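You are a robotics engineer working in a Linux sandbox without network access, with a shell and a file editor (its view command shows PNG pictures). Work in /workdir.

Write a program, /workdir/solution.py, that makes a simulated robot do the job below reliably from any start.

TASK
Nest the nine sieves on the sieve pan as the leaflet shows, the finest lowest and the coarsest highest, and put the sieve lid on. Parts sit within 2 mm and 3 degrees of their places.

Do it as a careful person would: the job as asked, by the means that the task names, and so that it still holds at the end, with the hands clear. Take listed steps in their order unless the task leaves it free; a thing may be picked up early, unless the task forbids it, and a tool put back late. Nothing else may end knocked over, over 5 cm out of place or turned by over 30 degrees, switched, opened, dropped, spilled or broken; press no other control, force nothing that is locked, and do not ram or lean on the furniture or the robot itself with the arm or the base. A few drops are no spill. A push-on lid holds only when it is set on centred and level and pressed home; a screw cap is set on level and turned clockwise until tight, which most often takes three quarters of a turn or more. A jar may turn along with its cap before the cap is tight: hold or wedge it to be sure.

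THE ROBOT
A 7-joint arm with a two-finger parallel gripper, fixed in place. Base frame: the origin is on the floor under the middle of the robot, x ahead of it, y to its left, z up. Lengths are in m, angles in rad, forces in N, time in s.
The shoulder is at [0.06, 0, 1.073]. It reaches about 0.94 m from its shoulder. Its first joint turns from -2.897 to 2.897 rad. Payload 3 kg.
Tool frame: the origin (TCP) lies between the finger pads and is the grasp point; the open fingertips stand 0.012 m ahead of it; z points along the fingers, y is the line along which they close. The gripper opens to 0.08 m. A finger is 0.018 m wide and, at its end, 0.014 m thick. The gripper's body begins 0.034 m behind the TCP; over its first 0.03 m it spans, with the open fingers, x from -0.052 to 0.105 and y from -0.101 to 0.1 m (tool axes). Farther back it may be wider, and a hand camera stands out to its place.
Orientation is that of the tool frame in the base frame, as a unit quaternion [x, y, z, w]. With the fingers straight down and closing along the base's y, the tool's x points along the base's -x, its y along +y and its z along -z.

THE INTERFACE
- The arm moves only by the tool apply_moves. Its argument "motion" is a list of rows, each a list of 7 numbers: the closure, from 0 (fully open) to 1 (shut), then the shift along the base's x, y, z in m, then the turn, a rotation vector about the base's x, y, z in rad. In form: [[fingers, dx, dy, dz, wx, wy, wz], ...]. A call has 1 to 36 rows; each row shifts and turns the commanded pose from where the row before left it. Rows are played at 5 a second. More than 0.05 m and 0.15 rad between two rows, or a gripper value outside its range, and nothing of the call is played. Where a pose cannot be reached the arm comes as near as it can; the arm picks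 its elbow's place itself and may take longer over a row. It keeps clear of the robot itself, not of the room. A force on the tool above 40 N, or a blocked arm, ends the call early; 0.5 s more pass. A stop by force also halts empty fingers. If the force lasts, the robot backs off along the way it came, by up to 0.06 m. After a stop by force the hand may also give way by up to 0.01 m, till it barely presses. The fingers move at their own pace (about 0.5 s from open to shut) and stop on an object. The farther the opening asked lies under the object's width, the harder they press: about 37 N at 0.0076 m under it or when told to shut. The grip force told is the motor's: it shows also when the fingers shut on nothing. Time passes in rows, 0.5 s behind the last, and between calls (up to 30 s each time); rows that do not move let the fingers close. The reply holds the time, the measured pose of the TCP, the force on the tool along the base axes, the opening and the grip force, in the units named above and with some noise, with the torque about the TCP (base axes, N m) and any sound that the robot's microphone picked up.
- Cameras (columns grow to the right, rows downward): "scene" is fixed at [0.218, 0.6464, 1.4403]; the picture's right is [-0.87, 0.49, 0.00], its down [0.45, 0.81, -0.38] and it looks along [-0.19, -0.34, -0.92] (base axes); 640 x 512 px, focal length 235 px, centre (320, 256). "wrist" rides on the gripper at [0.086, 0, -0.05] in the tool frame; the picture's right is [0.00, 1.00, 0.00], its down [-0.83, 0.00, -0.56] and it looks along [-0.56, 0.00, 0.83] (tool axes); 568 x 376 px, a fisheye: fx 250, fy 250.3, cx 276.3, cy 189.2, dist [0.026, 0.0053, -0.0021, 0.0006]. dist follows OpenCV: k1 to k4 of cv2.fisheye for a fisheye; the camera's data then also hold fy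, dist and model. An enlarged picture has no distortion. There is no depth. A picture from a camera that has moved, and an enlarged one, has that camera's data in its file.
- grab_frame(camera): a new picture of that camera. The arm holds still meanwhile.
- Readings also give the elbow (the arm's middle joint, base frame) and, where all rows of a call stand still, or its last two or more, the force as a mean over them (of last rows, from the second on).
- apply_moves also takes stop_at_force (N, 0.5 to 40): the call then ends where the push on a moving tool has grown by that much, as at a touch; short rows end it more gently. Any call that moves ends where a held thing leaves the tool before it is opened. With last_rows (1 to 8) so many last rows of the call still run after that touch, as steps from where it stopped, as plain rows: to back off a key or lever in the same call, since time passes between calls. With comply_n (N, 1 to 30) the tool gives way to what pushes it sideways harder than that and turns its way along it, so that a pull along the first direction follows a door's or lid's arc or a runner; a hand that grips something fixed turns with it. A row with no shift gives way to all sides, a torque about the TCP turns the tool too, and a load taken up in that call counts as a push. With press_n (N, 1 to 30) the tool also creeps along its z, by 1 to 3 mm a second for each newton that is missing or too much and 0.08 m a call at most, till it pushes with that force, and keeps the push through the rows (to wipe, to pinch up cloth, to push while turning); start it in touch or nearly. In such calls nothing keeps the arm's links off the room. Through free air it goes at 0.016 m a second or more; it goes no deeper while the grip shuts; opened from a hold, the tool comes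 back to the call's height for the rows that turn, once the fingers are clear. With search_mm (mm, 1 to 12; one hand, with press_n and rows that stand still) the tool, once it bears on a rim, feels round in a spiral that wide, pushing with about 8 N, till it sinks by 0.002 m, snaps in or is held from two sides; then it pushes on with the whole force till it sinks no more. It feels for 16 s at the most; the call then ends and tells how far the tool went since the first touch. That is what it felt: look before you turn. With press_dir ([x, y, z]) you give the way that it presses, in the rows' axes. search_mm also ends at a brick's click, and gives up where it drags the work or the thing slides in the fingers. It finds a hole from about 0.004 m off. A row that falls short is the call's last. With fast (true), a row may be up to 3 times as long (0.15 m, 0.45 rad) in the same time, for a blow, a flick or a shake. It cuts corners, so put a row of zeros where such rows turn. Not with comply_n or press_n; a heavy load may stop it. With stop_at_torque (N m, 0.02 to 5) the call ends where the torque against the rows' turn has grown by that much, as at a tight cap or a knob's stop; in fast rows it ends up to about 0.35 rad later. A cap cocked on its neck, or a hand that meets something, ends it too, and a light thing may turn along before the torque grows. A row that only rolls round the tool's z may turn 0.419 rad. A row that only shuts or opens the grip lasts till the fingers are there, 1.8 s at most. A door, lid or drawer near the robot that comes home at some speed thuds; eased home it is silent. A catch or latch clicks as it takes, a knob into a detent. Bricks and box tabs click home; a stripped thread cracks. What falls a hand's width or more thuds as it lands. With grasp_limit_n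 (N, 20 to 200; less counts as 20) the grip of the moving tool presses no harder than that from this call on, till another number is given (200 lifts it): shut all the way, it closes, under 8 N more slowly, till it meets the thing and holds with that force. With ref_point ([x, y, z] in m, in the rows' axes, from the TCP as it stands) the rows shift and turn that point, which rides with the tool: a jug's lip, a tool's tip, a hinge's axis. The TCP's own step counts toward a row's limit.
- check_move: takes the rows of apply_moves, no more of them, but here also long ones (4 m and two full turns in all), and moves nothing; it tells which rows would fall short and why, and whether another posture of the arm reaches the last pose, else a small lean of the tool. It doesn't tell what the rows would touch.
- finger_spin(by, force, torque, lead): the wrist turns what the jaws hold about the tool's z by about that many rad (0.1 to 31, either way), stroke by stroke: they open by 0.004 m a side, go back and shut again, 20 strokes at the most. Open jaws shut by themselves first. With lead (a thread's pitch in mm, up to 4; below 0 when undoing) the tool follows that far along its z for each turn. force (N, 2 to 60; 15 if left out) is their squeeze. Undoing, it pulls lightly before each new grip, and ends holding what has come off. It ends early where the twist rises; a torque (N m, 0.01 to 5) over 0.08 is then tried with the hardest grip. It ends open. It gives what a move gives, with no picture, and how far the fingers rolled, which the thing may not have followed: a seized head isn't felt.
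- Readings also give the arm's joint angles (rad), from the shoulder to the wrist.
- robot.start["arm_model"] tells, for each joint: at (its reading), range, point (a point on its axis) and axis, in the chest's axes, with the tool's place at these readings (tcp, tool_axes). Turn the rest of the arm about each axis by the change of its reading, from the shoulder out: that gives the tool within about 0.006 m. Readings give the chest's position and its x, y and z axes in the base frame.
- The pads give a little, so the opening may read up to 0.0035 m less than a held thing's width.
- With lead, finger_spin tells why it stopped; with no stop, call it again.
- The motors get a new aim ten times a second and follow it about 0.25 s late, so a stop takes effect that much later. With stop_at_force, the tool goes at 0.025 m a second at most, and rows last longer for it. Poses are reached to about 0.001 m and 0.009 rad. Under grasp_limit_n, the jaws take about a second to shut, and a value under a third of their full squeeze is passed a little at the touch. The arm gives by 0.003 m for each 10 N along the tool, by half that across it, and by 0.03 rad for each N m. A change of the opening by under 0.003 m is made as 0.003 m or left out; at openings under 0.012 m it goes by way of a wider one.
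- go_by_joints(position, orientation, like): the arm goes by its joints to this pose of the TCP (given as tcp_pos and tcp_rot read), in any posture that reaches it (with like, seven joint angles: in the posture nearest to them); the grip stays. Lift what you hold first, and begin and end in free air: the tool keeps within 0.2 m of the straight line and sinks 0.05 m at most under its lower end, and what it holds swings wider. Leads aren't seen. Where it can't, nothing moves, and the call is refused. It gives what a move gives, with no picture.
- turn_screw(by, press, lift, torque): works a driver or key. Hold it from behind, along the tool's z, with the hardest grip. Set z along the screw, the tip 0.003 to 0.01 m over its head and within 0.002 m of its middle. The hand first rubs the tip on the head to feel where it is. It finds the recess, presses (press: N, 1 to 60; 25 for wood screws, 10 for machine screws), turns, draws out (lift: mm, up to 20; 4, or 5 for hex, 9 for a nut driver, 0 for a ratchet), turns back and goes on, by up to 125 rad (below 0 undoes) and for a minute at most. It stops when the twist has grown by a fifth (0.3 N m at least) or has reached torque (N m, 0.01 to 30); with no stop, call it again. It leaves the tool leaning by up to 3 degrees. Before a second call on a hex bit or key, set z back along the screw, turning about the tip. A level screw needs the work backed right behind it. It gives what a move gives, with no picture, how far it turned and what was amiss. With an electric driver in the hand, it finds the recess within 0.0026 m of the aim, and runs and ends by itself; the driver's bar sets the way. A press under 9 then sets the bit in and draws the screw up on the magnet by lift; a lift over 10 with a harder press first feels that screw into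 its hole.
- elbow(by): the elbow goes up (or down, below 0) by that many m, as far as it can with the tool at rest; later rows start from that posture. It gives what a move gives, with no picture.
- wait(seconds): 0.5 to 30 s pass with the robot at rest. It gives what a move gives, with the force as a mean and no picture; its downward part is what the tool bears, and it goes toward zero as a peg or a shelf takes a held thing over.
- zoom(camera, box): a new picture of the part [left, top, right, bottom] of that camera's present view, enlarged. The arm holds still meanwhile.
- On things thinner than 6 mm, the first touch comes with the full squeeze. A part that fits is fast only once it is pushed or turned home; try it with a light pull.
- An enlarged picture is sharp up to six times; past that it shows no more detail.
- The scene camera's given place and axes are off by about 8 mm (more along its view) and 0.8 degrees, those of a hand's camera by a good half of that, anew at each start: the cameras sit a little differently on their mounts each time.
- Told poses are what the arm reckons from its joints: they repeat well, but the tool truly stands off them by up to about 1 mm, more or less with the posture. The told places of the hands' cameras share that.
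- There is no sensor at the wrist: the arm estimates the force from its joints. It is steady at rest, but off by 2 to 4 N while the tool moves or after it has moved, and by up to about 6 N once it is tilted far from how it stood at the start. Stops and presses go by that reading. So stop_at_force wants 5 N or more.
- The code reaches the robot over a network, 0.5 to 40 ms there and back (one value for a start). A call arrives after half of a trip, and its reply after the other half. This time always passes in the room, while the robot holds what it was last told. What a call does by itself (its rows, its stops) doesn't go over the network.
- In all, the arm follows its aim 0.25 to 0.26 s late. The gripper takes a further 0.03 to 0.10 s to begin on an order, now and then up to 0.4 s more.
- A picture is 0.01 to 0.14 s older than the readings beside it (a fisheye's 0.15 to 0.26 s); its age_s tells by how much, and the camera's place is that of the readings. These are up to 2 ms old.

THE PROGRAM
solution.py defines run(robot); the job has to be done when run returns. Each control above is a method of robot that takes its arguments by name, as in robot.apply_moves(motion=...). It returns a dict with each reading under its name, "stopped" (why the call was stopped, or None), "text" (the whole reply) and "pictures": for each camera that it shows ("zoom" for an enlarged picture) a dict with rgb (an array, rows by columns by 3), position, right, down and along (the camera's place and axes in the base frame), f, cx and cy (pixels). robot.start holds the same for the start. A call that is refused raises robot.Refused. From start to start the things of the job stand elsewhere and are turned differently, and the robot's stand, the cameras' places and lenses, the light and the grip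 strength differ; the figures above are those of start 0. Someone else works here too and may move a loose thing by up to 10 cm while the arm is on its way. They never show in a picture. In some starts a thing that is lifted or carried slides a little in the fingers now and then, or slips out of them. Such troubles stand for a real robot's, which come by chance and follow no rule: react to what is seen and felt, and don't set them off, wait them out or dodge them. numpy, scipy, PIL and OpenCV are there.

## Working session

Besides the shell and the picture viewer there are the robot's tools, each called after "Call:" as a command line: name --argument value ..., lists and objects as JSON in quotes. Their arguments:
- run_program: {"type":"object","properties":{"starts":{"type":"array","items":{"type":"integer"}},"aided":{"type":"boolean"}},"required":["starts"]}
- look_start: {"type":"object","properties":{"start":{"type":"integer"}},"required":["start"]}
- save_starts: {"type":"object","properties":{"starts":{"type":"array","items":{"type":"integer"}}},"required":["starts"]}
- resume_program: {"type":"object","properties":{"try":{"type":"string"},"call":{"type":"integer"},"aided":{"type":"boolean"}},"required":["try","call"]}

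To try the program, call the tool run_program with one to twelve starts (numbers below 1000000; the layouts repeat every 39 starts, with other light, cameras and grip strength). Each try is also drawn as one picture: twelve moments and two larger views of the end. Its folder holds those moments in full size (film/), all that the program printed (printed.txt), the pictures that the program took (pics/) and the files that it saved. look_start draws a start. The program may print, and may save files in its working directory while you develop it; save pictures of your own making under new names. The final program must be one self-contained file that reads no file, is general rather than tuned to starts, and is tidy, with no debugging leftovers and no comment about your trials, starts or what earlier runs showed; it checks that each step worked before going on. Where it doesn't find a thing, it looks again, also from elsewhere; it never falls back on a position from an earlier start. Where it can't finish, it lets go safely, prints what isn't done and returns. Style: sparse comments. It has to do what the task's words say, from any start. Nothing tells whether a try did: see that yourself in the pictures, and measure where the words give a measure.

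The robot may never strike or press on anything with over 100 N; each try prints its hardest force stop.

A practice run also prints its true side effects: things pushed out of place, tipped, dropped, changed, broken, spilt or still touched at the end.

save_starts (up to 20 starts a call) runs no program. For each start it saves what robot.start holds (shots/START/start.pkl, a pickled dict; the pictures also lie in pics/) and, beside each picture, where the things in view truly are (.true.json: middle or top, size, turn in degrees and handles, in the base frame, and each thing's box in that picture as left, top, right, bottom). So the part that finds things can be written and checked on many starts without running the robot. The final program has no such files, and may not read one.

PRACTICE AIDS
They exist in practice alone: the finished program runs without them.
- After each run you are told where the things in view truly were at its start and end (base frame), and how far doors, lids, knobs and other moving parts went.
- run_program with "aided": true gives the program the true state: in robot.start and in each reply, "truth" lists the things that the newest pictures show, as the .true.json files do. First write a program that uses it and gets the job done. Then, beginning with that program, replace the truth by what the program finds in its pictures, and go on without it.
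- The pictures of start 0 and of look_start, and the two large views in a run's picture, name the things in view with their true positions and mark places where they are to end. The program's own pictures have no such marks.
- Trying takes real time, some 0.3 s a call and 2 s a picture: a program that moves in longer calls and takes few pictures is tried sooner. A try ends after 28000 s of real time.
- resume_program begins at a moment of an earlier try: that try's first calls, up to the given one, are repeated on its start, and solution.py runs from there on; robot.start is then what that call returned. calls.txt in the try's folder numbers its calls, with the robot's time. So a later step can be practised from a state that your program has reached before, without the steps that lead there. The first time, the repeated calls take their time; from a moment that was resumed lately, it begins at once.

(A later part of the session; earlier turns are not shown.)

Call:
run_program --starts '[15,20]' --aided true

```text
start 15: the program crashed; ended at 34 s after 79 calls; force stops 0; side effects: none; picture: runs/016_start15/film.png
truly, at the start (base frame, m): sieve pan middle [0.317, 0.449, 0.755], turned 158.0 degrees; black sieve middle [0.6, 0.389, 0.756], turned -49.0 degrees; pink sieve middle [0.122, 0.517, 0.756], turned -43.0 degrees; purple sieve middle [0.492, 0.476, 0.756], turned -13.0 degrees; blue sieve middle [0.217, 0.746, 0.756], turned 94.0 degrees; teal sieve middle [0.229, 0.355, 0.756], turned -30.0 degrees; green sieve middle [0.411, 0.624, 0.756], turned -25.0 degrees; yellow sieve middle [0.424, 0.378, 0.756], turned -43.0 degrees; orange sieve middle [0.07, 0.675, 0.756], turned -94.0 degrees; red sieve middle [0.287, 0.578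, 0.756], turned -44.0 degrees; sieve lid middle [0.424, 0.217, 0.754], turned -117.0 degrees
truly, at the end (base frame, m): sieve pan middle [0.317, 0.449, 0.755], turned 158.0 degrees; black sieve middle [0.6, 0.389, 0.756], turned -49.0 degrees; pink sieve middle [0.122, 0.517, 0.756], turned -43.0 degrees; purple sieve middle [0.492, 0.476, 0.756], turned -13.0 degrees; blue sieve middle [0.217, 0.746, 0.756], turned 94.0 degrees; teal sieve middle [0.229, 0.355, 0.756], turned -30.0 degrees; green sieve middle [0.411, 0.624, 0.756], turned -25.0 degrees; yellow sieve middle [0.424, 0.378, 0.756], turned -43.0 degrees; orange sieve middle [0.07, 0.675, 0.756], turned -94.0 degrees; red sieve middle [0.287, 0.578, 0.756], turned -44.0 degrees; sieve lid middle [0.424, 0.217, 0.754], turned -117.0 degrees
Traceback (most recent call last):
  File "solution.py", line 1329, in run
    Job(robot).do()
    ~~~~~~~~~~~~~^^
  File "solution.py", line 1310, in do
    self.calibrate()
    ~~~~~~~~~~~~~~^^
  File "solution.py", line 1001, in calibrate
    bench = self.feel_bench(self.find("pan"))
  File "solution.py", line 972, in feel_bench
    arm, axes = self.arm, self.axes_over(pan)
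                          ~~~~~~~~~~~~~~^^^^^
  File "solution.py", line 993, in axes_over
    gaps = self.room_for(part, np.tile(part.top, (len(axes), 1)), axes)
  File "solution.py", line 857, in room_for
    gaps[reached] = self.room.clearance(joints[reached], OPENING[part.kind], columns + top, beside)
                                                         ~~~~~~~^^^^^^^^^^^
KeyError: 'pan'

start 20: the program crashed; ended at 31 s after 79 calls; force stops 0; side effects: none; picture: runs/016_start20/film.png
truly, at the start (base frame, m): sieve pan middle [0.431, 0.149, 0.755], turned 64.0 degrees; black sieve middle [0.485, 0.012, 0.756], turned 90.0 degrees; pink sieve middle [0.401, 0.288, 0.756], turned 60.0 degrees; purple sieve middle [0.606, 0.174, 0.756], turned -98.0 degrees; blue sieve middle [0.601, 0.442, 0.756], turned 177.0 degrees; teal sieve middle [0.356, 0.022, 0.756], turned 80.0 degrees; green sieve middle [0.635, 0.311, 0.756], turned -96.0 degrees; yellow sieve middle [0.663, -0.009, 0.756], turned -120.0 degrees; orange sieve middle [0.43, 0.411, 0.756], turned 99.0 degrees; red sieve middle [0.515, 0.294, 0.756], turned -89.0 degrees; sieve lid middle [0.394, -0.161, 0.754], turned -60.0 degrees
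truly, at the end (base frame, m): sieve pan middle [0.431, 0.149, 0.755], turned 64.0 degrees; black sieve middle [0.485, 0.012, 0.756], turned 90.0 degrees; pink sieve middle [0.401, 0.288, 0.756], turned 60.0 degrees; purple sieve middle [0.606, 0.174, 0.756], turned -98.0 degrees; blue sieve middle [0.601, 0.442, 0.756], turned 177.0 degrees; teal sieve middle [0.356, 0.022, 0.756], turned 80.0 degrees; green sieve middle [0.635, 0.311, 0.756], turned -96.0 degrees; yellow sieve middle [0.663, -0.009, 0.756], turned -120.0 degrees; orange sieve middle [0.43, 0.411, 0.756], turned 99.0 degrees; red sieve middle [0.515, 0.294, 0.756], turned -89.0 degrees; sieve lid middle [0.394, -0.161, 0.754], turned -60.0 degrees
Traceback (most recent call last):
  File "solution.py", line 1329, in run
    Job(robot).do()
    ~~~~~~~~~~~~~^^
  File "solution.py", line 1310, in do
    self.calibrate()
    ~~~~~~~~~~~~~~^^
  File "solution.py", line 1001, in calibrate
    bench = self.feel_bench(self.find("pan"))
  File "solution.py", line 972, in feel_bench
    arm, axes = self.arm, self.axes_over(pan)
                          ~~~~~~~~~~~~~~^^^^^
  File "solution.py", line 993, in axes_over
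    gaps = self.room_for(part, np.tile(part.top, (len(axes), 1)), axes)
  File "solution.py", line 857, in room_for
    gaps[reached] = self.room.clearance(joints[reached], OPENING[part.kind], columns + top, beside)
                                                         ~~~~~~~^^^^^^^^^^^
KeyError: 'pan'
```

```bash
cd /workdir && cat build.sh && wc -l src/* && cat src/p1_vision.py
```

```text
#!/bin/bash
cd /workdir
if [ "$1" = final ]; then cat src/p1_vision.py src/p1b_sight.py src/p2_arm.py src/p3_room.py src/p4_job.py | grep -v '#DBG' > solution.py
else cat src/p1_vision.py src/p1b_sight.py src/p2_arm.py src/p3_room.py src/p4_job.py src/dev_rec.py > solution.py; fi
python -m py_compile solution.py && wc -l solution.py
  111 src/dev_rec.py
  337 src/p1_vision.py
  201 src/p1b_sight.py
  155 src/p2_arm.py
   93 src/p3_room.py
  545 src/p4_job.py
 1442 total
"""Nests nine test sieves on their pan, finest first and labels in line, and puts the lid on."""
import copy

import cv2
import numpy as np
from scipy import ndimage
from scipy.cluster.hierarchy import fclusterdata
from scipy.optimize import least_squares, linear_sum_assignment
from scipy.spatial import Delaunay, cKDTree
from scipy.spatial.transform import Rotation

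MM = 0.001
UP = np.array([0.0, 0.0, 1.0])
CELL = 2 * MM

# Band colours in the leaflet's order, finest mesh first, as shares of the bench's brightness.
BANDS = {
    "black": (0.29, 0.29, 0.29),
    "pink": (0.87, 0.56, 0.67),
    "purple": (0.43, 0.32, 0.56),
    "blue": (0.32, 0.40, 0.64),
    "teal": (0.31, 0.58, 0.59),
    "green": (0.32, 0.52, 0.34),
    "yellow": (0.84, 0.76, 0.28),
    "orange": (0.86, 0.47, 0.28),
    "red": (0.74, 0.31, 0.31),
}
METAL = (0.65, 0.65, 0.65)
ORDER = ["pan", *BANDS, "lid"]

# Outlines of the parts as rings: radius, depth under the top and the outline's distance from the ring
# (mm), the arc that shows, whether it borders on paint, which way its background lies, and its weight.
OUTLINES = {
    "sieve": [
        (39.8, 3.5, 0.0, "facing", True, -1, 1.0),
        (39.3, 1.5, 1.5, "flanks", True, -1, 1.0),
        (39.8, 23.0, 0.0, "near", True, 1, 1.0),
        *[(39.85, depth, 0.0, "sides", True, 1, 1.5) for depth in (13.0, 15.0, 17.0, 19.0, 21.0)],
        (39.3, 1.5, 1.5, "far", False, 1, 0.6),
    ],
    "pan": [(39.3, 1.5, 1.5, "far", False, 1, 1.0), (39.3, 1.5, -1.5, "near", False, -1, 1.0)],
    "lid": [
        (39.7, 0.0, 0.0, "near", False, -1, 1.0),
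        (39.8, 0.6, 0.5, "far", False, 1, 1.0),
        (9.7, -17.7, 1.2, "far", True, 1, 0.7),
        *[(10.9, depth, 0.0, "sides", True, 1, 1.0) for depth in (-10.0, -12.0, -14.0, -16.0)],
    ],
}
HEIGHT = {"sieve": 33 * MM, "pan": 30 * MM, "lid": 10 * MM}
RADIUS = 40.6 * MM
SKIRT = 7 * MM  # how deep a part sinks into the one below
PLAY = 0.6 * MM  # how far off centre it can sit there
KNOB_HEIGHT = 19 * MM
BENCH_GUESS = 0.74

READABLE = 0.17  # least cosine between a wall's normal and the line of sight

FULL_OPENING = 80 * MM
GRIP_DEPTH = 7 * MM  # of the tool point under a sieve's rim
OPENING = {"sieve": 24 * MM, "lid": 44 * MM}
RIM_OPENING = 64.5 * MM  # puts both fingertips over a rim
FINGERTIP = 12.5 * MM  # ahead of the tool point at that opening
TOUCH_HEIGHT = 15.9 * MM  # of the tool point over the bench when the shut fingers rest in the pan
PRESS = {"sieve": 14.0, "lid": 26.0}
QUARTERS = np.radians([0, 90, 180, 270])
# Places to survey the bench from: back from its middle and to the side (m), the tool's turn and tilt (rad).
STATIONS = [(0.12, 0.17, -0.75, -0.2), (0.05, 0.0, 0.0, 0.2), (0.12, -0.17, 0.75, -0.2)]
SPREADS = (1.0, 1.5, 0.7)
HOVER = 50 * MM
ROOMY, TIGHT = 25 * MM, 7 * MM  # gaps to other things: as good as any, and the least that will do
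LEAST_BEND = 0.72  # of the elbow, rad
# Slices of a finger: place along the tool, the middle's distance from the pad's face, radius (mm).
FINGER = [(11, 7, 9), (6, 7, 9.5), (1, 7.5, 10), (-4, 8, 10), (-9, 9, 10.5), (-14, 11, 11), (-19, 14, 12), (-24, 17, 13),
          (-29, 19, 14)]


def wrap(angle, low=-np.pi):
    return (angle - low) % (2 * np.pi) + low


def heading(angle):
    return np.stack([np.cos(angle), np.sin(angle), np.zeros_like(angle, dtype=float)], -1)


def bearing(vector):
    return np.arctan2(vector[..., 1], vector[..., 0])


def span(vector):
    return np.hypot(vector[..., 0], vector[..., 1])


def turned(rotation_vector):
    return cv2.Rodrigues(np.asarray(rotation_vector, float))[0]


def kind_of(name):
    return "sieve" if name in BANDS else name


def title(name):
    return f"the {name} sieve" if name in BANDS else f"the {name}"


class View:
    """A picture with its camera. `mount` is the shared correction of the camera's told place and axes."""

    def __init__(self, picture, mount=None):
        self.picture = picture
        self.mount = np.zeros(6) if mount is None else mount
        self.rgb = np.asarray(picture["rgb"], np.float32)
        self.told_place = np.array(picture["position"], float)
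        u, _, v = np.linalg.svd(np.column_stack([picture[k] for k in ("right", "down", "along")]))
        self.told_axes = u @ v
        self.fisheye = picture.get("model") == "fisheye"
        self.focus = np.array([picture["f"], picture.get("fy", picture["f"])])
        self.middle = np.array([picture["cx"], picture["cy"]]) - 0.5
        self.covers = []

    @property
    def place(self):
        return self.told_place + self.told_axes @ self.mount[:3]

    @property
    def axes(self):
        return self.told_axes @ turned(self.mount[3:])

    def bent(self, angle):
        return angle * np.polyval([*self.picture["dist"][::-1], 1.0], angle * angle)

    def project(self, points):
        local = (points - self.place) @ self.axes
        if self.fisheye:
            off = span(local) + 1e-12
            scale = self.bent(np.arctan2(off, local[..., 2])) / off
        else:
            scale = 1 / np.maximum(local[..., 2], 1e-4)
        return self.middle + self.focus * local[..., :2] * scale[..., None]

    def shows(self, pixels):
        rows, columns = self.rgb.shape[:2]
        inside = (pixels > 1).all(-1) & (pixels < [columns - 2, rows - 2]).all(-1)
        return inside & (span(pixels - self.middle) < 1.08 * self.focus[0]) if self.fisheye else inside

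    def sample(self, image, pixels):
        return cv2.remap(image, pixels.astype(np.float32), None, cv2.INTER_LINEAR, borderMode=cv2.BORDER_REPLICATE)

    def pixels_per_metre(self, point):
        ray = point - self.place
        return self.focus[0] / (np.linalg.norm(ray) if self.fisheye else ray @ self.axes[:, 2])


class Part:
    """A part's pose: the middle of its top (of the lid: of its disc), its lean and the bearing of a label."""

    def __init__(self, name, top, label=None):
        self.name, self.kind = name, kind_of(name)
        self.top, self.lean, self.label = np.array(top, float), np.zeros(2), label

    @property
    def axes(self):
        return turned([*self.lean, 0.0])

    def moved(self, turn, shift):
        part = Part(self.name, turn @ self.top + shift)
        axis = turn @ self.axes[:, 2]
        part.lean = np.cross(UP, axis)[:2] / np.sinc(np.arctan2(span(axis), axis[2]) / np.pi)
        if self.label is not None:
            part.label = bearing(part.axes.T @ turn @ self.axes @ heading(self.label))
        return part

    def hull(self, margin=0.0):
        """Points round the part's top and foot."""
        ring = heading(np.linspace(0, 2 * np.pi, 16, endpoint=False)) * (RADIUS + margin)
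        return self.top + np.r_[ring + margin / 2 * UP, ring - (HEIGHT[self.kind] + margin / 2) * UP] @ self.axes.T

    def covers(self):
        """Discs that stand for what the part hides."""
        flange = HEIGHT[self.kind] - SKIRT
        discs = [(1.5 * MM, 41.2 * MM), (flange / 2, 40.5 * MM), (flange, 41.2 * MM), (HEIGHT[self.kind], 38.5 * MM)]
        return [(self.top - depth * self.axes[:, 2], radius) for depth, radius in discs]


def paint_weights(name):
    """Colour weights under which the part's paint stands out from metal and bench."""
    if name in ("black", "lid", "pan"):
        return np.full(3, -1 / 3)
    colour = np.array(BANDS[name]) - np.mean(BANDS[name])
    return colour / np.linalg.norm(colour)


class Outline:
    """Points along a part's outline in one view, and the edges found near them."""

    def __init__(self, view, part, covers=(), count=72):
        self.view, self.part = view, part
        towards = view.place - part.top
        angles = (np.arange(count) + 0.5) * 2 * np.pi / count - np.pi
        rows = []
        for radius, depth, offset, arc, painted, background, weight in OUTLINES[part.kind]:
            # The rim's bead hides the top of the paint, except where the wall faces the camera.
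            tangent, bare = np.arccos(np.minimum((radius * MM + np.array([0, 0.64]) * towards[2]) / max(span(towards), MM), 1))
            low, high = {"near": (0, tangent), "facing": (0, bare), "flanks": (bare, tangent - 0.3),
                         "far": (tangent, np.pi), "sides": (0, 0)}[arc]
            shown = [-tangent, tangent] if arc == "sides" and tangent else angles[(abs(angles) > low) & (abs(angles) < high)]
            rows += [(bearing(towards) + a, radius * MM, depth * MM, offset * MM, painted, background, weight) for a in shown]
        self.rows = np.array(rows)
        points, _ = self.model(part.top, part.lean)
        clear = view.shows(view.project(points))
        clear &= (self.rows[:, 2] < 4 * MM) | ~hidden(view, points, [(part.top - 1.5 * MM * UP, 41.1 * MM)])
        self.rows = self.rows[clear & ~hidden(view, points, [*covers, *view.covers])]

    def model(self, top, lean):
        angle, radius, depth, offset = self.rows[:, :4].T[:, :, None]
        axes = turned([*lean, 0.0])
        points = top + (heading(angle[:, 0]) * radius - UP * depth) @ axes.T
        normals = np.cross(heading(angle[:, 0] + np.pi / 2) @ axes.T, self.view.place - points)
        normals /= np.linalg.norm(normals, axis=1, keepdims=True)
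        return points + normals * offset, normals * self.rows[:, 5:6]

    def contrast(self, shifts, gap):
        """How well the outline agrees with the picture, from 0 to 1, for each shift of the part."""
        view, painted = self.view, self.rows[:, 4] > 0
        points, normals = self.model(self.part.top, self.part.lean)
        scale = view.pixels_per_metre(self.part.top)
        gap = max(gap, 1 / scale)
        image = cv2.GaussianBlur(view.rgb, (0, 0), 0.5 * gap * scale)
        inner, outer = (view.sample(image, view.project(points + shifts[:, None] + way * gap * normals)) for way in (-1, 1))
        step = np.where(painted, (inner - outer) @ paint_weights(self.part.name), abs((inner - outer).mean(-1)))
        return step / (abs(step) + 20) @ self.rows[:, 6] / max(self.rows[:, 6].sum(), 1)

    def find_edges(self, reach):
        view, painted = self.view, self.rows[:, 4:5] > 0
        points, normals = self.model(self.part.top, self.part.lean)
        step = 0.5 / view.pixels_per_metre(self.part.top)
        count = int(max(reach / step, 2.5)) + 6
        offsets = np.arange(count, -count - 1, -1) * step
        along = heading(self.rows[:, 0] + np.pi / 2)
        lines = points[:, None] + normals[:, None] * offsets[:, None]
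        colours = np.mean([view.sample(view.rgb, view.project(lines + k * 0.6 * MM * along[:, None])) for k in (-1, 0, 1)], 0)
        slope = ndimage.gaussian_filter1d(colours, 1.5, axis=1, order=1)[:, 4:-4]
        slope = np.where(painted, slope @ paint_weights(self.part.name), abs(slope.mean(-1)))
        before, here, after = slope[:, :-2], slope[:, 1:-1], slope[:, 2:]
        # Highlights run beside the edges of bare metal, so there the first edge after the background counts.
        least = np.maximum(here.max(1, keepdims=True) * np.where(painted, 0.99, 0.25), 1.0)
        peaks = (here >= before) & (here > after) & (here >= least)
        at = np.arange(len(peaks)), peaks.argmax(1)
        fraction = 0.5 * (before[at] - after[at]) / np.minimum(before[at] - 2 * here[at] + after[at], -1e-6)
        found = points + normals * (offsets[5:-5][at[1]] - np.clip(fraction, -1, 1) * step)[:, None]
        self.rays = (found - view.place) @ view.axes
        self.rays /= np.linalg.norm(self.rays, axis=1, keepdims=True)
        self.weights = self.rows[:, 6] * peaks.any(1) * abs(here[at]) / (abs(here[at]) + 2)
        self.tolerance = 0.08 * MM + 0.4 * step

    def errors(self, top, lean):
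        """The edges' distances from the outline at that pose, in units of their usual scatter."""
        points, normals = self.model(top, lean)
        sight = points - self.view.place
        seen = self.rays @ self.view.axes.T * np.linalg.norm(sight, axis=1, keepdims=True)
        return ((seen - sight) * normals).sum(1) / self.tolerance

    def support(self):
        agrees = (self.weights > 0) & (abs(self.errors(self.part.top, self.part.lean)) < 2.5)
        return self.rows[agrees, 6].sum() / max(self.rows[:, 6].sum(), 10)


def hidden(view, points, discs):
    """Which points lie behind any of the level discs (middle, radius)."""
    result = np.zeros(points.shape[:-1], bool)
    for middle, radius in discs:
        share = (middle[2] - points[..., 2]) / (view.place[2] - points[..., 2])
        result |= (share > 0) & (span(points + share[..., None] * (view.place - points) - middle) < radius)
    return result


def grid(reach, step):
    ticks = np.arange(-reach, reach + step / 2, step) if reach else np.zeros(1)
    return np.stack(np.meshgrid(ticks, ticks, [0.0]), -1).reshape(-1, 3)


def align(view, part, reach, rise=0.0, covers=()):
    """Shifts the part to where its outline suits the view best; `rise` is the range along the line of sight."""
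    while True:
        step = max(reach / 6, 0.4 * MM)
        sight = view.place - part.top
        lifts = np.linspace(-rise, rise, 7 if rise else 1)[:, None] * sight / sight[2]
        shifts = (grid(reach, step) + lifts[:, None]).reshape(-1, 3)
        outline = Outline(view, part, covers, 48)
        if len(outline.rows) < 15:
            return 0.0
        score = outline.contrast(shifts, 0.7 * step)
        part.top = part.top + shifts[score.argmax()]
        if step <= 0.4 * MM:
            return score.max()
        reach, rise = 1.6 * step, rise * 0.6


def robust(errors, weights):
    return np.sign(errors) * np.sqrt(np.log1p(errors * errors)) * weights


def fit(views, part, height_spread, lean_spread=1e-4, covers=()):
    """Fits the part's pose to the edges in the views and returns the share of its outline that agrees."""
    expected = np.r_[part.top[2], part.lean]
    for reach in (1.2 * MM, 0.8 * MM, 0.5 * MM):
        outlines = [Outline(view, part, covers) for view in views]
        if not any(len(o.rows) for o in outlines):
            return 0.0
        outlines = [o for o in outlines if len(o.rows)]
        for o in outlines:
            o.find_edges(reach)

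        def errors(change):
            top, lean = part.top + change[:3] * MM, part.lean + change[3:] / 40
            drift = (np.r_[top[2], lean] - expected) / [height_spread, lean_spread, lean_spread]
            return np.concatenate([drift, 0.05 * change, *[robust(o.errors(top, lean), o.weights) for o in outlines]])

        change = least_squares(errors, np.zeros(5), xtol=1e-3, max_nfev=25).x
        part.top, part.lean = part.top + change[:3] * MM, part.lean + change[3:] / 40
    return np.mean([o.support() for o in outlines])


def locate(view, part, reach, tip=0.0):
    """Fits the part's pose near where it is thought to be, else tipped by up to `tip`; returns the fit's support."""
    best, least = (0.0, part), 0.75
    for reach, size, ways in [(reach, 0.0, 1), *[(reach + 8 * MM, size, 8) for size in np.arange(0.1, tip, 0.12)]]:
        trials = [copy.deepcopy(part) for _ in range(ways)]
        for trial, way in zip(trials, np.linspace(0, 2 * np.pi, ways, endpoint=False)):
            trial.lean = part.lean + size * heading(way)[:2]
        trial = max(trials, key=lambda trial: align(view, trial, reach, reach * 0.7))
        for _ in range(2 if size else 1):
            support = fit([view], trial, 3 * MM, 0.05)
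        best = max(best, (support, trial), key=lambda entry: entry[0])
        if best[0] > least:
            break
    part.top, part.lean = best[1].top, best[1].lean
    return best[0]
```

```bash
cd /workdir && cat src/p4_job.py
```

```text
def grasp_poses(part, grasps):
    """Tool places and axes for rows of (yaw, side, tilt): a sieve is pinched by its wall, the lid by its knob."""
    yaw, side, _ = grasps.T
    if part.kind == "lid":
        offsets = np.tile((KNOB_HEIGHT - 2 * MM) * UP, (len(grasps), 1))
    else:
        offsets = 39.2 * MM * side[:, None] * heading(yaw + np.pi / 2) - GRIP_DEPTH * UP
    return part.top + offsets @ part.axes.T, part.axes @ np.array([tool_axes(yaw, tilt) for yaw, _, tilt in grasps])


def all_grasps(part, tilts=(0.0,)):
    sides = (1,) if part.kind == "lid" else (-1, 1)
    return np.array([(yaw, side, tilt) for yaw in np.radians(np.arange(0, 360, 10)) for side in sides for tilt in tilts])


def carried(part, positions, axes, top, spin):
    """Where tool poses that hold the part go when it is spun and set level at `top`."""
    turn = turned(spin * UP) @ part.axes.T
    return top + (positions - part.top) @ turn.T, turn @ axes


def limited(vector, length):
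    return vector * min(1.0, length / max(np.linalg.norm(vector), 1e-9))


def half_turns(angle):
    """A sieve has a label on both sides, so half a turn makes no difference."""
    return wrap(2 * angle) / 2


class Job:
    def __init__(self, robot):
        self.arm = Arm(robot)
        self.camera = Camera(self.arm)
        self.room = Room(self.arm)
        self.middle, self.area = None, None
        self.hold, self.origin = None, None
        self.sightings, self.calibrated = [], False

    # Moving

    @property
    def held(self):
        if self.hold is None:
            return None
        part, position, axes = self.hold
        turn = self.arm.axes @ axes.T
        return part.moved(turn, self.arm.position - turn @ position)

    def note_hold(self, part):
        self.hold = part, self.arm.position, self.arm.axes

    def go(self, position, axes):
        arm, held = self.arm, self.held
        joints, reached = arm.postures(position, axes)
        if not reached[0]:
            raise Trouble("a pose is out of reach")
        load = None if held is None else (held.hull() - arm.position) @ arm.axes
        for posture in self.room.route(joints[0], load):
            arm.swing(posture)

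    def room_for(self, part, positions, axes, columns=None):
        """The clearance of tool poses that hold the part, and of those just above them; below zero out of reach."""
        columns = self.room.columns(but=part.name) if columns is None else columns
        top = [part.top] if part.kind == "sieve" else []
        joints, reached = self.arm.postures(np.r_[positions, positions + HOVER * UP], np.r_[axes, axes])
        gaps = np.full(len(joints), -1.0)
        beside = [column for column in columns if span(column - part.top) > RADIUS]
        gaps[reached] = self.room.clearance(joints[reached], OPENING[part.kind], columns + top, beside)
        return gaps.reshape(2, -1).min(0)

    def room_to_set(self, part, positions, axes, top, spin):
        return self.room_for(Part(part.name, top), *carried(part, positions, axes, top, spin))

    # Finding things

    def find_work(self):
        """The middle of the place where the parts stand."""
        arm, rims = self.arm, np.zeros((0, 3))
        views = [View(picture) for picture in arm.robot.start["pictures"].values()]
        for turn in (0, -1, 1, -2, 2, None):
            for view in views:
                rims = np.r_[rims, find_rims([view], arm.shoulder, 0.96, [self.room.bench + HEIGHT["sieve"]], 0.62)]
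            rims = rims[span(rims - arm.shoulder) > 0.25]
            near = span(rims[:, None] - rims) < 0.4
            if len(rims) and near.sum(1).max() >= 6:
                group = rims[near[near.sum(1).argmax()]]
                return (group.mean(0) + (group.min(0) + group.max(0)) / 2) / 2
            if turn is not None:
                self.go(arm.shoulder * [1, 1, 0] + 0.4 * heading(0.8 * turn) + self.overview * UP, tool_axes(0.8 * turn))
                views = [self.camera.take()]
        raise Trouble("the sieves are nowhere to be seen")

    @property
    def overview(self):
        return self.room.bench + 0.46

    def survey(self, spread=1.0):
        """Looks over the bench from three places and notes the stack, the loose parts and everything tall."""
        arm, room = self.arm, self.room
        outwards, distance = bearing(self.middle - arm.shoulder), span(self.middle - arm.shoulder)
        triples, sightings = [], []
        for back, aside, turn, tilt in STATIONS:
            station = arm.shoulder + np.clip(distance - back, 0.36, 0.58) * heading(outwards)
            station = (station + spread * aside * heading(outwards + np.pi / 2)) * [1, 1, 0] + self.overview * UP
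            yaw = outwards + turn / spread
            self.go(station, tool_axes(yaw, tilt))
            views = []
            for step in (heading(yaw + np.pi / 2), heading(yaw + np.pi), np.zeros(3)):
                arm.glide(station + 0.05 * step, tool_axes(yaw, tilt), 0.04)
                views.insert(0, self.picture())
            triples.append(views)
            heights = [room.bench + HEIGHT[kind] for kind in ("sieve", "lid")]
            for point in find_rims(views, self.middle, 0.6, heights, 0.3)[:16]:
                if not (room.stack and span(point - room.stack[0].top) < RADIUS):
                    view = self.picture(Part("pan", point).hull(0.025))
                    sightings += [(view, part) for part in [recognise(view, point, room.bench)] if part]
        names = ORDER[len(room.stack):]
        for _ in range(0 if self.calibrated else 2):
            rays = [(part.top - view.place) @ view.axes for view, part in sightings]
            named = name_sightings(sightings, names)
            if len(named) >= 10:
                room.bench = calibrate(self.camera.mount, named, room.bench, 0.03)
            for (view, part), ray in zip(sightings, rays):
                part.top = at_height(view, view.place + view.axes @ ray, room.bench + HEIGHT[part.kind])
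                align(view, part, 2 * MM)
        self.sightings = name_sightings(sightings, names)
        room.loose = merge_sightings(self.sightings, room.bench)
        room.set_fixtures(np.vstack([tall_points(views, self.middle, room.bench) for views in triples]))
        if self.area is None and len(room.loose) > 5:
            self.area = Delaunay([part.top[:2] for part in room.loose.values()])
        log("survey", len(sightings), "bench %.1f" % (room.bench / MM), "mount", self.camera.mount / MM, "missing", [n for n in names if n not in room.loose], "labels", sum(p.label is not None for p in room.loose.values()))  #DBG

    def find(self, name):
        if name not in self.room.loose:
            raise Trouble(f"{title(name)} is not to be seen")
        return self.room.loose[name]

    def picture(self, points=None):
        view = self.camera.take(points)
        view.covers = view.covers + (self.held.covers() if self.hold else [])
        return view

    def measure(self, part, reach=7 * MM):
        """Finds the part's pose anew in a close picture from where the arm stands."""
        view = self.picture(part.hull(reach + 4 * MM))
        found = copy.deepcopy(part)
        align(view, found, reach, 3 * MM if part.kind != "pan" or not self.calibrated else 0.0)
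        support = fit([view], found, *((0.5 * MM, 1e-4) if part.kind == "pan" and self.calibrated else (3 * MM, 1e-4 if part.kind == "pan" else 0.05)))
        label, quality = read_label(view, found) if part.kind != "lid" else (None, 0)
        log("  measure", part.name, "sup %.2f" % support, "moved", (found.top - part.top) / MM, "lean", np.degrees(found.lean), "label", label is not None and "%.1f q %.2f" % (np.degrees(label), quality), dev_truth(found, label))  #DBG
        if support < 0.5:
            raise Trouble(f"{title(part.name)} is not where it was")
        part.top, part.lean = found.top, found.lean * (span(found.lean) > 0.03)
        if label is not None and (part.label is None or quality > 0.15):
            part.label = label
        return view, found

    def look(self, part, bearings):
        """Measures the part from a clear pose that faces its side at one of the bearings."""
        options = [(b + np.pi + off, abs(off), back, rise) for b in bearings for off in np.radians(np.arange(-40, 41, 10))
                   for back in (0.03, 0.08, 0.13) for rise in (0.07, 0.12, 0.2, 0.3)]
        yaw, off, back, rise = np.transpose(options)
        positions = part.top - back[:, None] * heading(yaw) + rise[:, None] * UP
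        axes = np.array([tool_axes(y) for y in yaw])
        joints, good = self.arm.postures(positions, axes)
        good[good] = self.room.clearance(joints[good], FULL_OPENING, self.room.columns()) > 2 * TIGHT
        if not good.any():
            return None
        ahead = back + self.camera.offset[0]
        facing = (ahead * np.cos(off + 0.35) - RADIUS) / np.hypot(ahead - RADIUS, rise + 0.06)
        best = np.argmax(np.minimum(facing, 0.45) - 0.5 * back - 0.02 * abs(joints - self.arm.joints).max(1) - 9 * ~good)
        self.go(positions[best], axes[best])
        return self.measure(part)

    def find_label(self, part):
        start = bearing(self.arm.shoulder - part.top)
        for turn in (0, 90, 45, 135) if part.kind == "sieve" else (0, 90, 270, 180, 45, 135, 225, 315):
            if part.label is None:
                self.look(part, start + np.radians([turn, turn + 180] if part.kind == "sieve" else [turn]))

    def feel_bench(self, pan):
        """The bench's height, by a light touch on the pan's floor."""
        arm, axes = self.arm, self.axes_over(pan)
        floor = pan.top - (HEIGHT["pan"] - TOUCH_HEIGHT) * UP
        self.go(floor + (HOVER + 10 * MM) * UP, axes)
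        self.measure(pan)
        floor[:2] = pan.top[:2]
        arm.set_fingers(0.0)
        arm.glide(floor + 12 * MM * UP, axes, 5 * MM, stop_at_force=8)
        touched = arm.glide(floor - 12 * MM * UP, axes, 1 * MM, stop_at_force=6)
        arm.settle()
        height = arm.position[2]
        log("  touch", touched and True, "%.1f" % (height / MM), arm.reading["contact_force"])  #DBG
        arm.glide(floor + (HOVER + 10 * MM) * UP, axes)
        arm.set_fingers(FULL_OPENING)
        if not touched or height > floor[2] + 11 * MM:
            raise Trouble("the pan's floor is not where it seemed")
        return height - TOUCH_HEIGHT

    def axes_over(self, part):
        """The roomiest way for the tool to stand over the middle of the part."""
        yaws = yaw_of(self.arm.axes) + np.radians(sorted(range(-180, 180, 15), key=abs))
        axes = np.array([tool_axes(yaw) for yaw in yaws])
        gaps = self.room_for(part, np.tile(part.top, (len(axes), 1)), axes)
        if gaps.max() < TIGHT / 2:
            raise Trouble(f"there is no room over {title(part.name)}")
        return axes[np.minimum(gaps, 2 * TIGHT).argmax()]

    def calibrate(self):
        """Ties the camera to the fingers: feels the bench, and looks at one sieve from all round."""
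        room = self.room
        bench = self.feel_bench(self.find("pan"))
        sieves = [part for part in room.loose.values() if part.kind == "sieve" and part.name != "black"]
        sieve = min(sieves, key=lambda part: abs(span(part.top - self.arm.shoulder) - 0.52) + span(part.top - self.middle) / 2)
        close = [self.look(sieve, [bearing(self.arm.shoulder - sieve.top) + turn]) for turn in (-2.0, 0.0, 2.0)]
        calibrate(self.camera.mount, self.sightings + [sighting for sighting in close if sighting], bench, 0.3 * MM)
        for part in room.loose.values():
            part.top[2] = bench + HEIGHT[part.kind]
        room.bench, self.calibrated = bench, True
        log("calibrated bench %.1f" % (bench / MM), "mount", self.camera.mount / MM)  #DBG

    def begin_stack(self):
        pan = self.find("pan")
        self.find_label(pan)
        self.look(pan, [bearing(self.arm.shoulder - pan.top) if pan.label is None else pan.label])
        self.room.stack.append(self.room.loose.pop("pan"))

    # Planning

    def seat(self, part):
        """Where the part's top belongs on the stack: the play in each joint is used to keep over the pan."""
        pan, below = self.room.stack[0], self.room.stack[-1]
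        return below.top + (HEIGHT[part.kind] - SKIRT) * UP + limited((pan.top - below.top) * [1, 1, 0], PLAY)

    def spins(self, part):
        """The turns that put the part's labels in line with the pan's."""
        label = self.room.stack[0].label
        if label is None or part.label is None:
            return np.radians(np.arange(-180, 180, 30))
        return half_turns(label - part.label) + np.array([0, np.pi])

    def grasp_for_stack(self, part):
        """The best upright grasp with which the part can go on the stack, or None."""
        grasps = all_grasps(part)
        positions, axes = grasp_poses(part, grasps)
        there = np.max([self.room_to_set(part, positions, axes, self.seat(part), spin) for spin in self.spins(part)], 0)
        gaps = np.minimum(self.room_for(part, positions, axes), there)
        merit = np.minimum(gaps, 20 * MM) - 0.5 * MM * abs(wrap(grasps[:, 0] - yaw_of(self.arm.axes)))
        if part.label is not None:
            towards = bearing(positions + axes @ self.camera.offset - part.top)
            merit -= 8 * MM * np.clip(abs(half_turns(towards - part.label)), 0.2, 1.0)
        best = np.argmax(np.where(gaps >= TIGHT, merit, -1))
        log("  plan", part.name, "options", (gaps >= TIGHT).sum(), "gap %.0f" % (gaps[best] / MM), np.degrees(grasps[best, 0]), grasps[best, 1])  #DBG
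        return grasps[best] if gaps[best] >= TIGHT else None

    def columns_at_turn(self, name):
        """What will stand about when it is that part's turn."""
        room, level = self.room, ORDER.index(name)
        top = room.stack[0].top + (level - 1) * (HEIGHT["sieve"] - SKIRT) * UP
        return [top, *[part.top for other, part in room.loose.items() if ORDER.index(other) > level]]

    def ease_at_turn(self, part):
        """How many upright grasps will have ample room when it is the part's turn."""
        gaps = self.room_for(part, *grasp_poses(part, all_grasps(part)), self.columns_at_turn(part.name))
        return np.mean(gaps >= 2 * TIGHT)

    def free_spots(self, part):
        """Free places among the parts where this one would be easy to take, the best first."""
        room = self.room
        spots = self.middle * [1, 1, 0] + grid(0.5, 0.02) + (room.bench + HEIGHT[part.kind]) * UP
        spots = spots[self.area.find_simplex(spots[:, :2]) >= 0]
        gaps = room.gap(spots - (HEIGHT[part.kind] - 5 * MM) * UP, room.columns(but=part.name), 0.1) - RADIUS
        spots, gaps = spots[gaps > 10 * MM], gaps[gaps > 10 * MM]
        merit = np.minimum(gaps, 0.04) + 0.3 * np.minimum(span(spots - room.stack[0].top), 0.25)
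        merit -= 0.3 * np.maximum(abs(span(spots - self.arm.shoulder) - 0.52) - 0.1, 0) + 0.02 * span(spots - part.top)
        chosen = []
        for spot in spots[np.argsort(-merit)]:
            if len(chosen) < 10 and all(span(spot - other) > 0.05 for other in chosen):
                chosen.append(spot)
        ease = np.array([self.ease_at_turn(Part(part.name, spot)) for spot in chosen])
        return [(chosen[i], ease[i]) for i in np.argsort(-np.minimum(ease, 0.6), kind="stable")]

    def shift(self, part, least_ease=0.0):
        """Moves a part that is hard to get at to a free spot, if that can be done."""
        grasps = all_grasps(part, np.radians([0, -10, 10, -20, 20, -28, 28, -36, 36]))
        positions, axes = grasp_poses(part, grasps)
        gaps = self.room_for(part, positions, axes)
        merit = np.minimum(gaps, 16 * MM) - 10 * MM * abs(grasps[:, 2])
        order = [i for i in np.argsort(-merit)[:8] if gaps[i] >= TIGHT / 2]
        log("  shift", part.name, "gap %.0f" % (gaps[merit.argmax()] / MM), np.degrees(grasps[merit.argmax()]))  #DBG
        for spot, ease in self.free_spots(part) if order else []:
            for i in order if ease > least_ease else []:
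                if max(self.room_to_set(part, positions[[i]], axes[[i]], spot, spin)[0] for spin in QUARTERS) >= TIGHT:
                    log("  to", spot, "ease %.2f" % ease)  #DBG
                    self.pick(part, grasps[i])
                    self.put_down(spot)
                    return True
        return False

    def make_room(self):
        """Moves away the parts that the stack would block, or that are out of easy reach, before it is too late."""
        for name in ORDER[len(self.room.stack) + 1:]:
            part = self.room.loose.get(name)
            if part and self.ease_at_turn(part) < 0.03:
                self.shift(part, 0.1)

    # Handling

    def pick(self, part, grasp):
        arm, planned = self.arm, part.top.copy()
        (position,), (axes,) = grasp_poses(part, grasp[None])
        self.go(position + HOVER * part.axes[:, 2], axes)
        self.measure(part)
        (position,), (axes,) = grasp_poses(part, grasp[None])
        if span(part.top - planned) > 4 * MM and self.room_for(part, position[None], axes[None])[0] < TIGHT / 2:
            raise Trouble(f"there is no room to take {title(part.name)}")
        arm.opening, above = OPENING[part.kind], part.axes[:, 2]
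        arm.glide(position + 0.75 * HOVER * above, axes)
        if arm.glide(position, axes, 4 * MM, stop_at_force=8) and (arm.position - position) @ above > 2.5 * MM:
            raise Trouble(f"the fingers met something at {title(part.name)}")
        self.camera.take(part.hull(3 * MM))  #DBG
        arm.grip()
        log("  grip", arm.reading["gripper_width"], arm.reading["gripper_force"], "miss", (arm.position - position) / MM)  #DBG
        self.note_hold(self.room.loose.pop(part.name))
        self.origin = part.top
        arm.glide(arm.position + 10 * MM * above, axes, 4 * MM)
        arm.glide(position + HOVER * above, axes)
        self.check_hold()

    def check_hold(self, *others):
        """Finds how the part lies in the fingers, in a picture that shows the other parts too."""
        part = self.held
        view = self.camera.take(np.vstack([part.hull(4 * MM), *[other.hull(6 * MM) for other in others]]))
        support = locate(view, part, 4 * MM, 0.35)
        label, quality = read_label(view, part) if part.kind == "sieve" else (None, 0)
        log("  held sup %.2f" % support, "in tool", (part.top - self.arm.position) @ self.arm.axes / MM, "lean", part.axes[:, 2] @ self.arm.axes[:, :2] * 57.3, "label change", label is not None and part.label is not None and "%.1f q %.2f" % (np.degrees(half_turns(label - part.label)), quality), dev_truth(part, label))  #DBG
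        if support < 0.5:
            raise Trouble(f"{title(part.name)} does not lie in the fingers as it should")
        if label is not None and (part.label is None or quality > 0.12):
            part.label = label
        self.note_hold(part)
        return view

    def carry(self, top, spins, gap):
        """Carries the held part over that place, with the roomiest of the spins."""
        arm, held = self.arm, self.held
        poses = [carried(held, arm.position[None], arm.axes[None], top, spin) for spin in spins]
        positions, axes = (np.concatenate(x) for x in zip(*poses))
        gaps = self.room_for(Part(held.name, top), positions, axes)
        roll = abs(arm.postures(positions, axes)[0][:, 6] - arm.joints[6])
        best = np.argmax(np.minimum(gaps, 20 * MM) - 1 * MM * roll)
        if gaps[best] < TIGHT / 2:
            raise Trouble(f"there is no room to set {title(held.name)} down")
        self.go(positions[best] + gap * UP, axes[best])

    def release(self):
        part, self.hold = self.held, None
        self.arm.set_fingers(OPENING[part.kind])
        self.room.loose[part.name] = part
        self.arm.glide(self.arm.position + HOVER * UP)
        self.arm.set_fingers(FULL_OPENING)
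        return part

    def put_down(self, spot):
        arm = self.arm
        self.carry(spot, QUARTERS, HOVER)
        self.check_hold()
        position, axes = carried(self.held, arm.position, arm.axes, spot, 0.0)
        arm.glide(position + 0.8 * HOVER * UP, axes)
        arm.glide(position + 6 * MM * UP, axes, 4 * MM, stop_at_force=6)
        if arm.position[2] > position[2] + 9 * MM:
            raise Trouble("the free spot is taken")
        arm.glide(position - 5 * MM * UP, axes, 1.5 * MM, stop_at_force=5)
        log("  put down", (arm.position - position) / MM, arm.reading["contact_force"])  #DBG
        self.measure(self.release())

    def measure_stack(self, view, covers, reach):
        """Finds the stack anew by its top part, which the covers partly hide."""
        stack = self.room.stack
        found = copy.deepcopy(stack[-1])
        align(view, found, reach, 0.0, covers)
        support = fit([view], found, 0.3 * MM if found.kind == "pan" else 1 * MM, covers=covers)
        shift = found.top - stack[-1].top
        log("  stack sup %.2f" % support, shift / MM, dev_truth(found, None))  #DBG
        if support < 0.45:
            raise Trouble("the stack is not where it was")
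        for part in stack:
            part.top = part.top + shift

    def centre(self):
        """Brings the held part level and true over the stack, measuring the one against the other."""
        arm, below = self.arm, self.room.stack[-1]
        for attempt in range(6):
            view = self.check_hold(below)
            held = self.held
            self.measure_stack(view, held.covers(), 1.5 * MM if attempt else 5 * MM)
            spin = min(wrap(self.spins(held)), key=abs)
            miss = self.seat(held) - held.top
            log("  miss", miss / MM, "lean", np.degrees(held.lean), "spin %.1f" % np.degrees(spin))  #DBG
            position, axes = carried(held, arm.position, arm.axes, self.seat(held) + (SKIRT + 4 * MM) * UP, spin)
            near = attempt and span(miss) < 0.9 * MM and span(held.lean) < 0.015 and abs(spin) < 0.025
            # The arm overshoots very short steps, so the last is halved.
            share = 0.5 if near else 1.0
            axes = turned(share * turn_between(arm.axes, axes)) @ arm.axes
            arm.glide(arm.position + share * (position - arm.position), axes, 0.01)
            if near:
                return
        raise Trouble(f"{title(held.name)} cannot be brought over the stack")

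    def nest(self):
        arm = self.arm
        self.carry(self.seat(self.held), self.spins(self.held), SKIRT + 28 * MM)
        for _ in range(3):
            self.centre()
            start, seat = arm.position, self.seat(self.held)
            arm.glide(start + (seat[2] - self.held.top[2] - 3 * MM) * UP, None, 1 * MM, stop_at_force=9)
            log("  lowered", (self.held.top - seat) / MM, bool(arm.reading["stopped"]), arm.reading["contact_force"], arm.reading["torque"])  #DBG
            if self.held.top[2] < seat[2] + 2.5 * MM:
                return self.release()
            arm.glide(start, None, 3 * MM)
        raise Trouble(f"{title(self.held.name)} does not go in")

    def press(self, part):
        """Presses the part home with a fingertip on either side of its rim."""
        arm, axes = self.arm, self.axes_over(part)
        touch = part.top + FINGERTIP * UP
        self.go(touch + 0.7 * HOVER * UP, axes)
        arm.opening = RIM_OPENING
        arm.glide(touch + 8 * MM * UP, axes, 0.01)
        arm.glide(touch - 12 * MM * UP, axes, 1 * MM, stop_at_force=PRESS[part.kind])
        log("  pressed", (arm.position - touch) / MM, bool(arm.reading["stopped"]), arm.reading["contact_force"])  #DBG
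        arm.glide(touch + 0.7 * HOVER * UP, axes, 0.01)
        arm.set_fingers(FULL_OPENING)

    def inspect(self, part):
        """How the part sits on the stack: its offset from the part below, its excess height and its label's turn."""
        stack = self.room.stack
        view = self.picture(np.r_[part.hull(8 * MM), stack[-1].hull(6 * MM)])
        support = locate(view, part, 4 * MM, 0.35)
        if support < 0.5:
            raise Trouble(f"{title(part.name)} is not on the stack")
        if len(stack) > 1:
            self.measure_stack(view, part.covers(), 2 * MM)
        label, quality = read_label(view, part) if part.kind == "sieve" else (None, 0)
        if quality > 0.15:
            part.label = label
        offset = part.top - stack[-1].top - (HEIGHT[part.kind] - SKIRT) * UP
        turn = min(abs(wrap(self.spins(part)))) if part.label is not None else 0.0
        log("  INSPECT sup %.2f" % support, "offset", offset / MM, "drift", (part.top - stack[0].top)[:2] / MM, "lean", np.degrees(part.lean), "turn %.1f q %.2f" % (np.degrees(turn), quality), dev_truth(part, label))  #DBG
        return offset, turn

    def seat_home(self, part):
        """Checks the part that was set on the stack, presses it home if need be, and tells whether it sits right."""
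        stack = self.room.stack
        for presses in range(3):
            offset, turn = self.inspect(part)
            if turn > np.radians(2.3) or span(part.lean) > 0.08 or offset[2] > 4.5 * MM or span(offset) > 4 * MM:
                return False
            slack = 1 + 0.4 * presses
            if offset[2] < 0.6 * MM * slack and span(part.lean) < 0.008 * slack and (presses or part.kind != "lid"):
                break
            if presses == 2:
                return False
            self.press(part)
        # The pan is hidden by now; it has gone along with whatever exceeds the play.
        offset[2] = 0
        for lower in stack:
            lower.top = lower.top + offset - limited(offset, PLAY)
        part.lean = np.zeros(2)
        stack.append(self.room.loose.pop(part.name))
        return True

    def add(self, name):
        """Takes the next part and nests it."""
        room = self.room
        self.make_room()
        for _ in range(4):
            part = self.find(name)
            if part.kind == "sieve" and room.stack[0].label is not None:
                self.find_label(part)
            grasp = self.grasp_for_stack(part)
            if grasp is not None:
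                self.pick(part, grasp)
                if self.seat_home(self.nest()):
                    return
            elif not self.shift(part):
                raise Trouble(f"{title(name)} cannot be reached")
        raise Trouble(f"{title(name)} does not sit right")

    def put_back(self):
        """Sets the held part on the bench, at the free spot nearest to where it came from."""
        spots = [spot for spot, _ in self.free_spots(self.held)]
        self.put_down(min(spots, key=lambda spot: span(spot - self.origin)))

    def back_off(self):
        arm, room = self.arm, self.room
        if not arm.gripping:
            self.hold = None
            if arm.opening == 0:
                arm.set_fingers(OPENING["sieve"])
        arm.glide(arm.position + HOVER * UP)
        if not self.hold:
            arm.set_fingers(FULL_OPENING)
        if len(room.stack) == 1 and not self.hold:
            room.loose["pan"] = room.stack.pop()

    def do(self):
        arm, room = self.arm, self.room
        arm.glide(arm.position * [1, 1, 0] + self.overview * UP, step=0.04)
        self.middle = self.find_work()
        setbacks, in_doubt = [], True
        while len(room.stack) < len(ORDER):
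            log("STEP", ORDER[len(room.stack)], "t", arm.reading["time_s"], "call", arm.robot.count)  #DBG
            try:
                if self.hold:
                    self.put_back()
                elif in_doubt:
                    self.survey(SPREADS[max(setbacks.count(len(room.stack)) - 1, 0) % len(SPREADS)])
                    in_doubt = False
                elif not self.calibrated:
                    self.calibrate()
                elif not room.stack:
                    self.begin_stack()
                else:
                    self.add(ORDER[len(room.stack)])
            except Trouble as trouble:
                log("TROUBLE", trouble, "call", arm.robot.count, "at", arm.position)  #DBG
                setbacks.append(len(room.stack))
                if setbacks.count(len(room.stack)) > 5:
                    raise trouble
                self.back_off()
                in_doubt = True
        arm.glide(arm.position + HOVER * UP)
        dev_verdict(self)  #DBG


def run(robot):
    robot = dev_wrap(robot)  #DBG
    try:
        Job(robot).do()
    except Trouble as trouble:
        print("Not done:", trouble)
```

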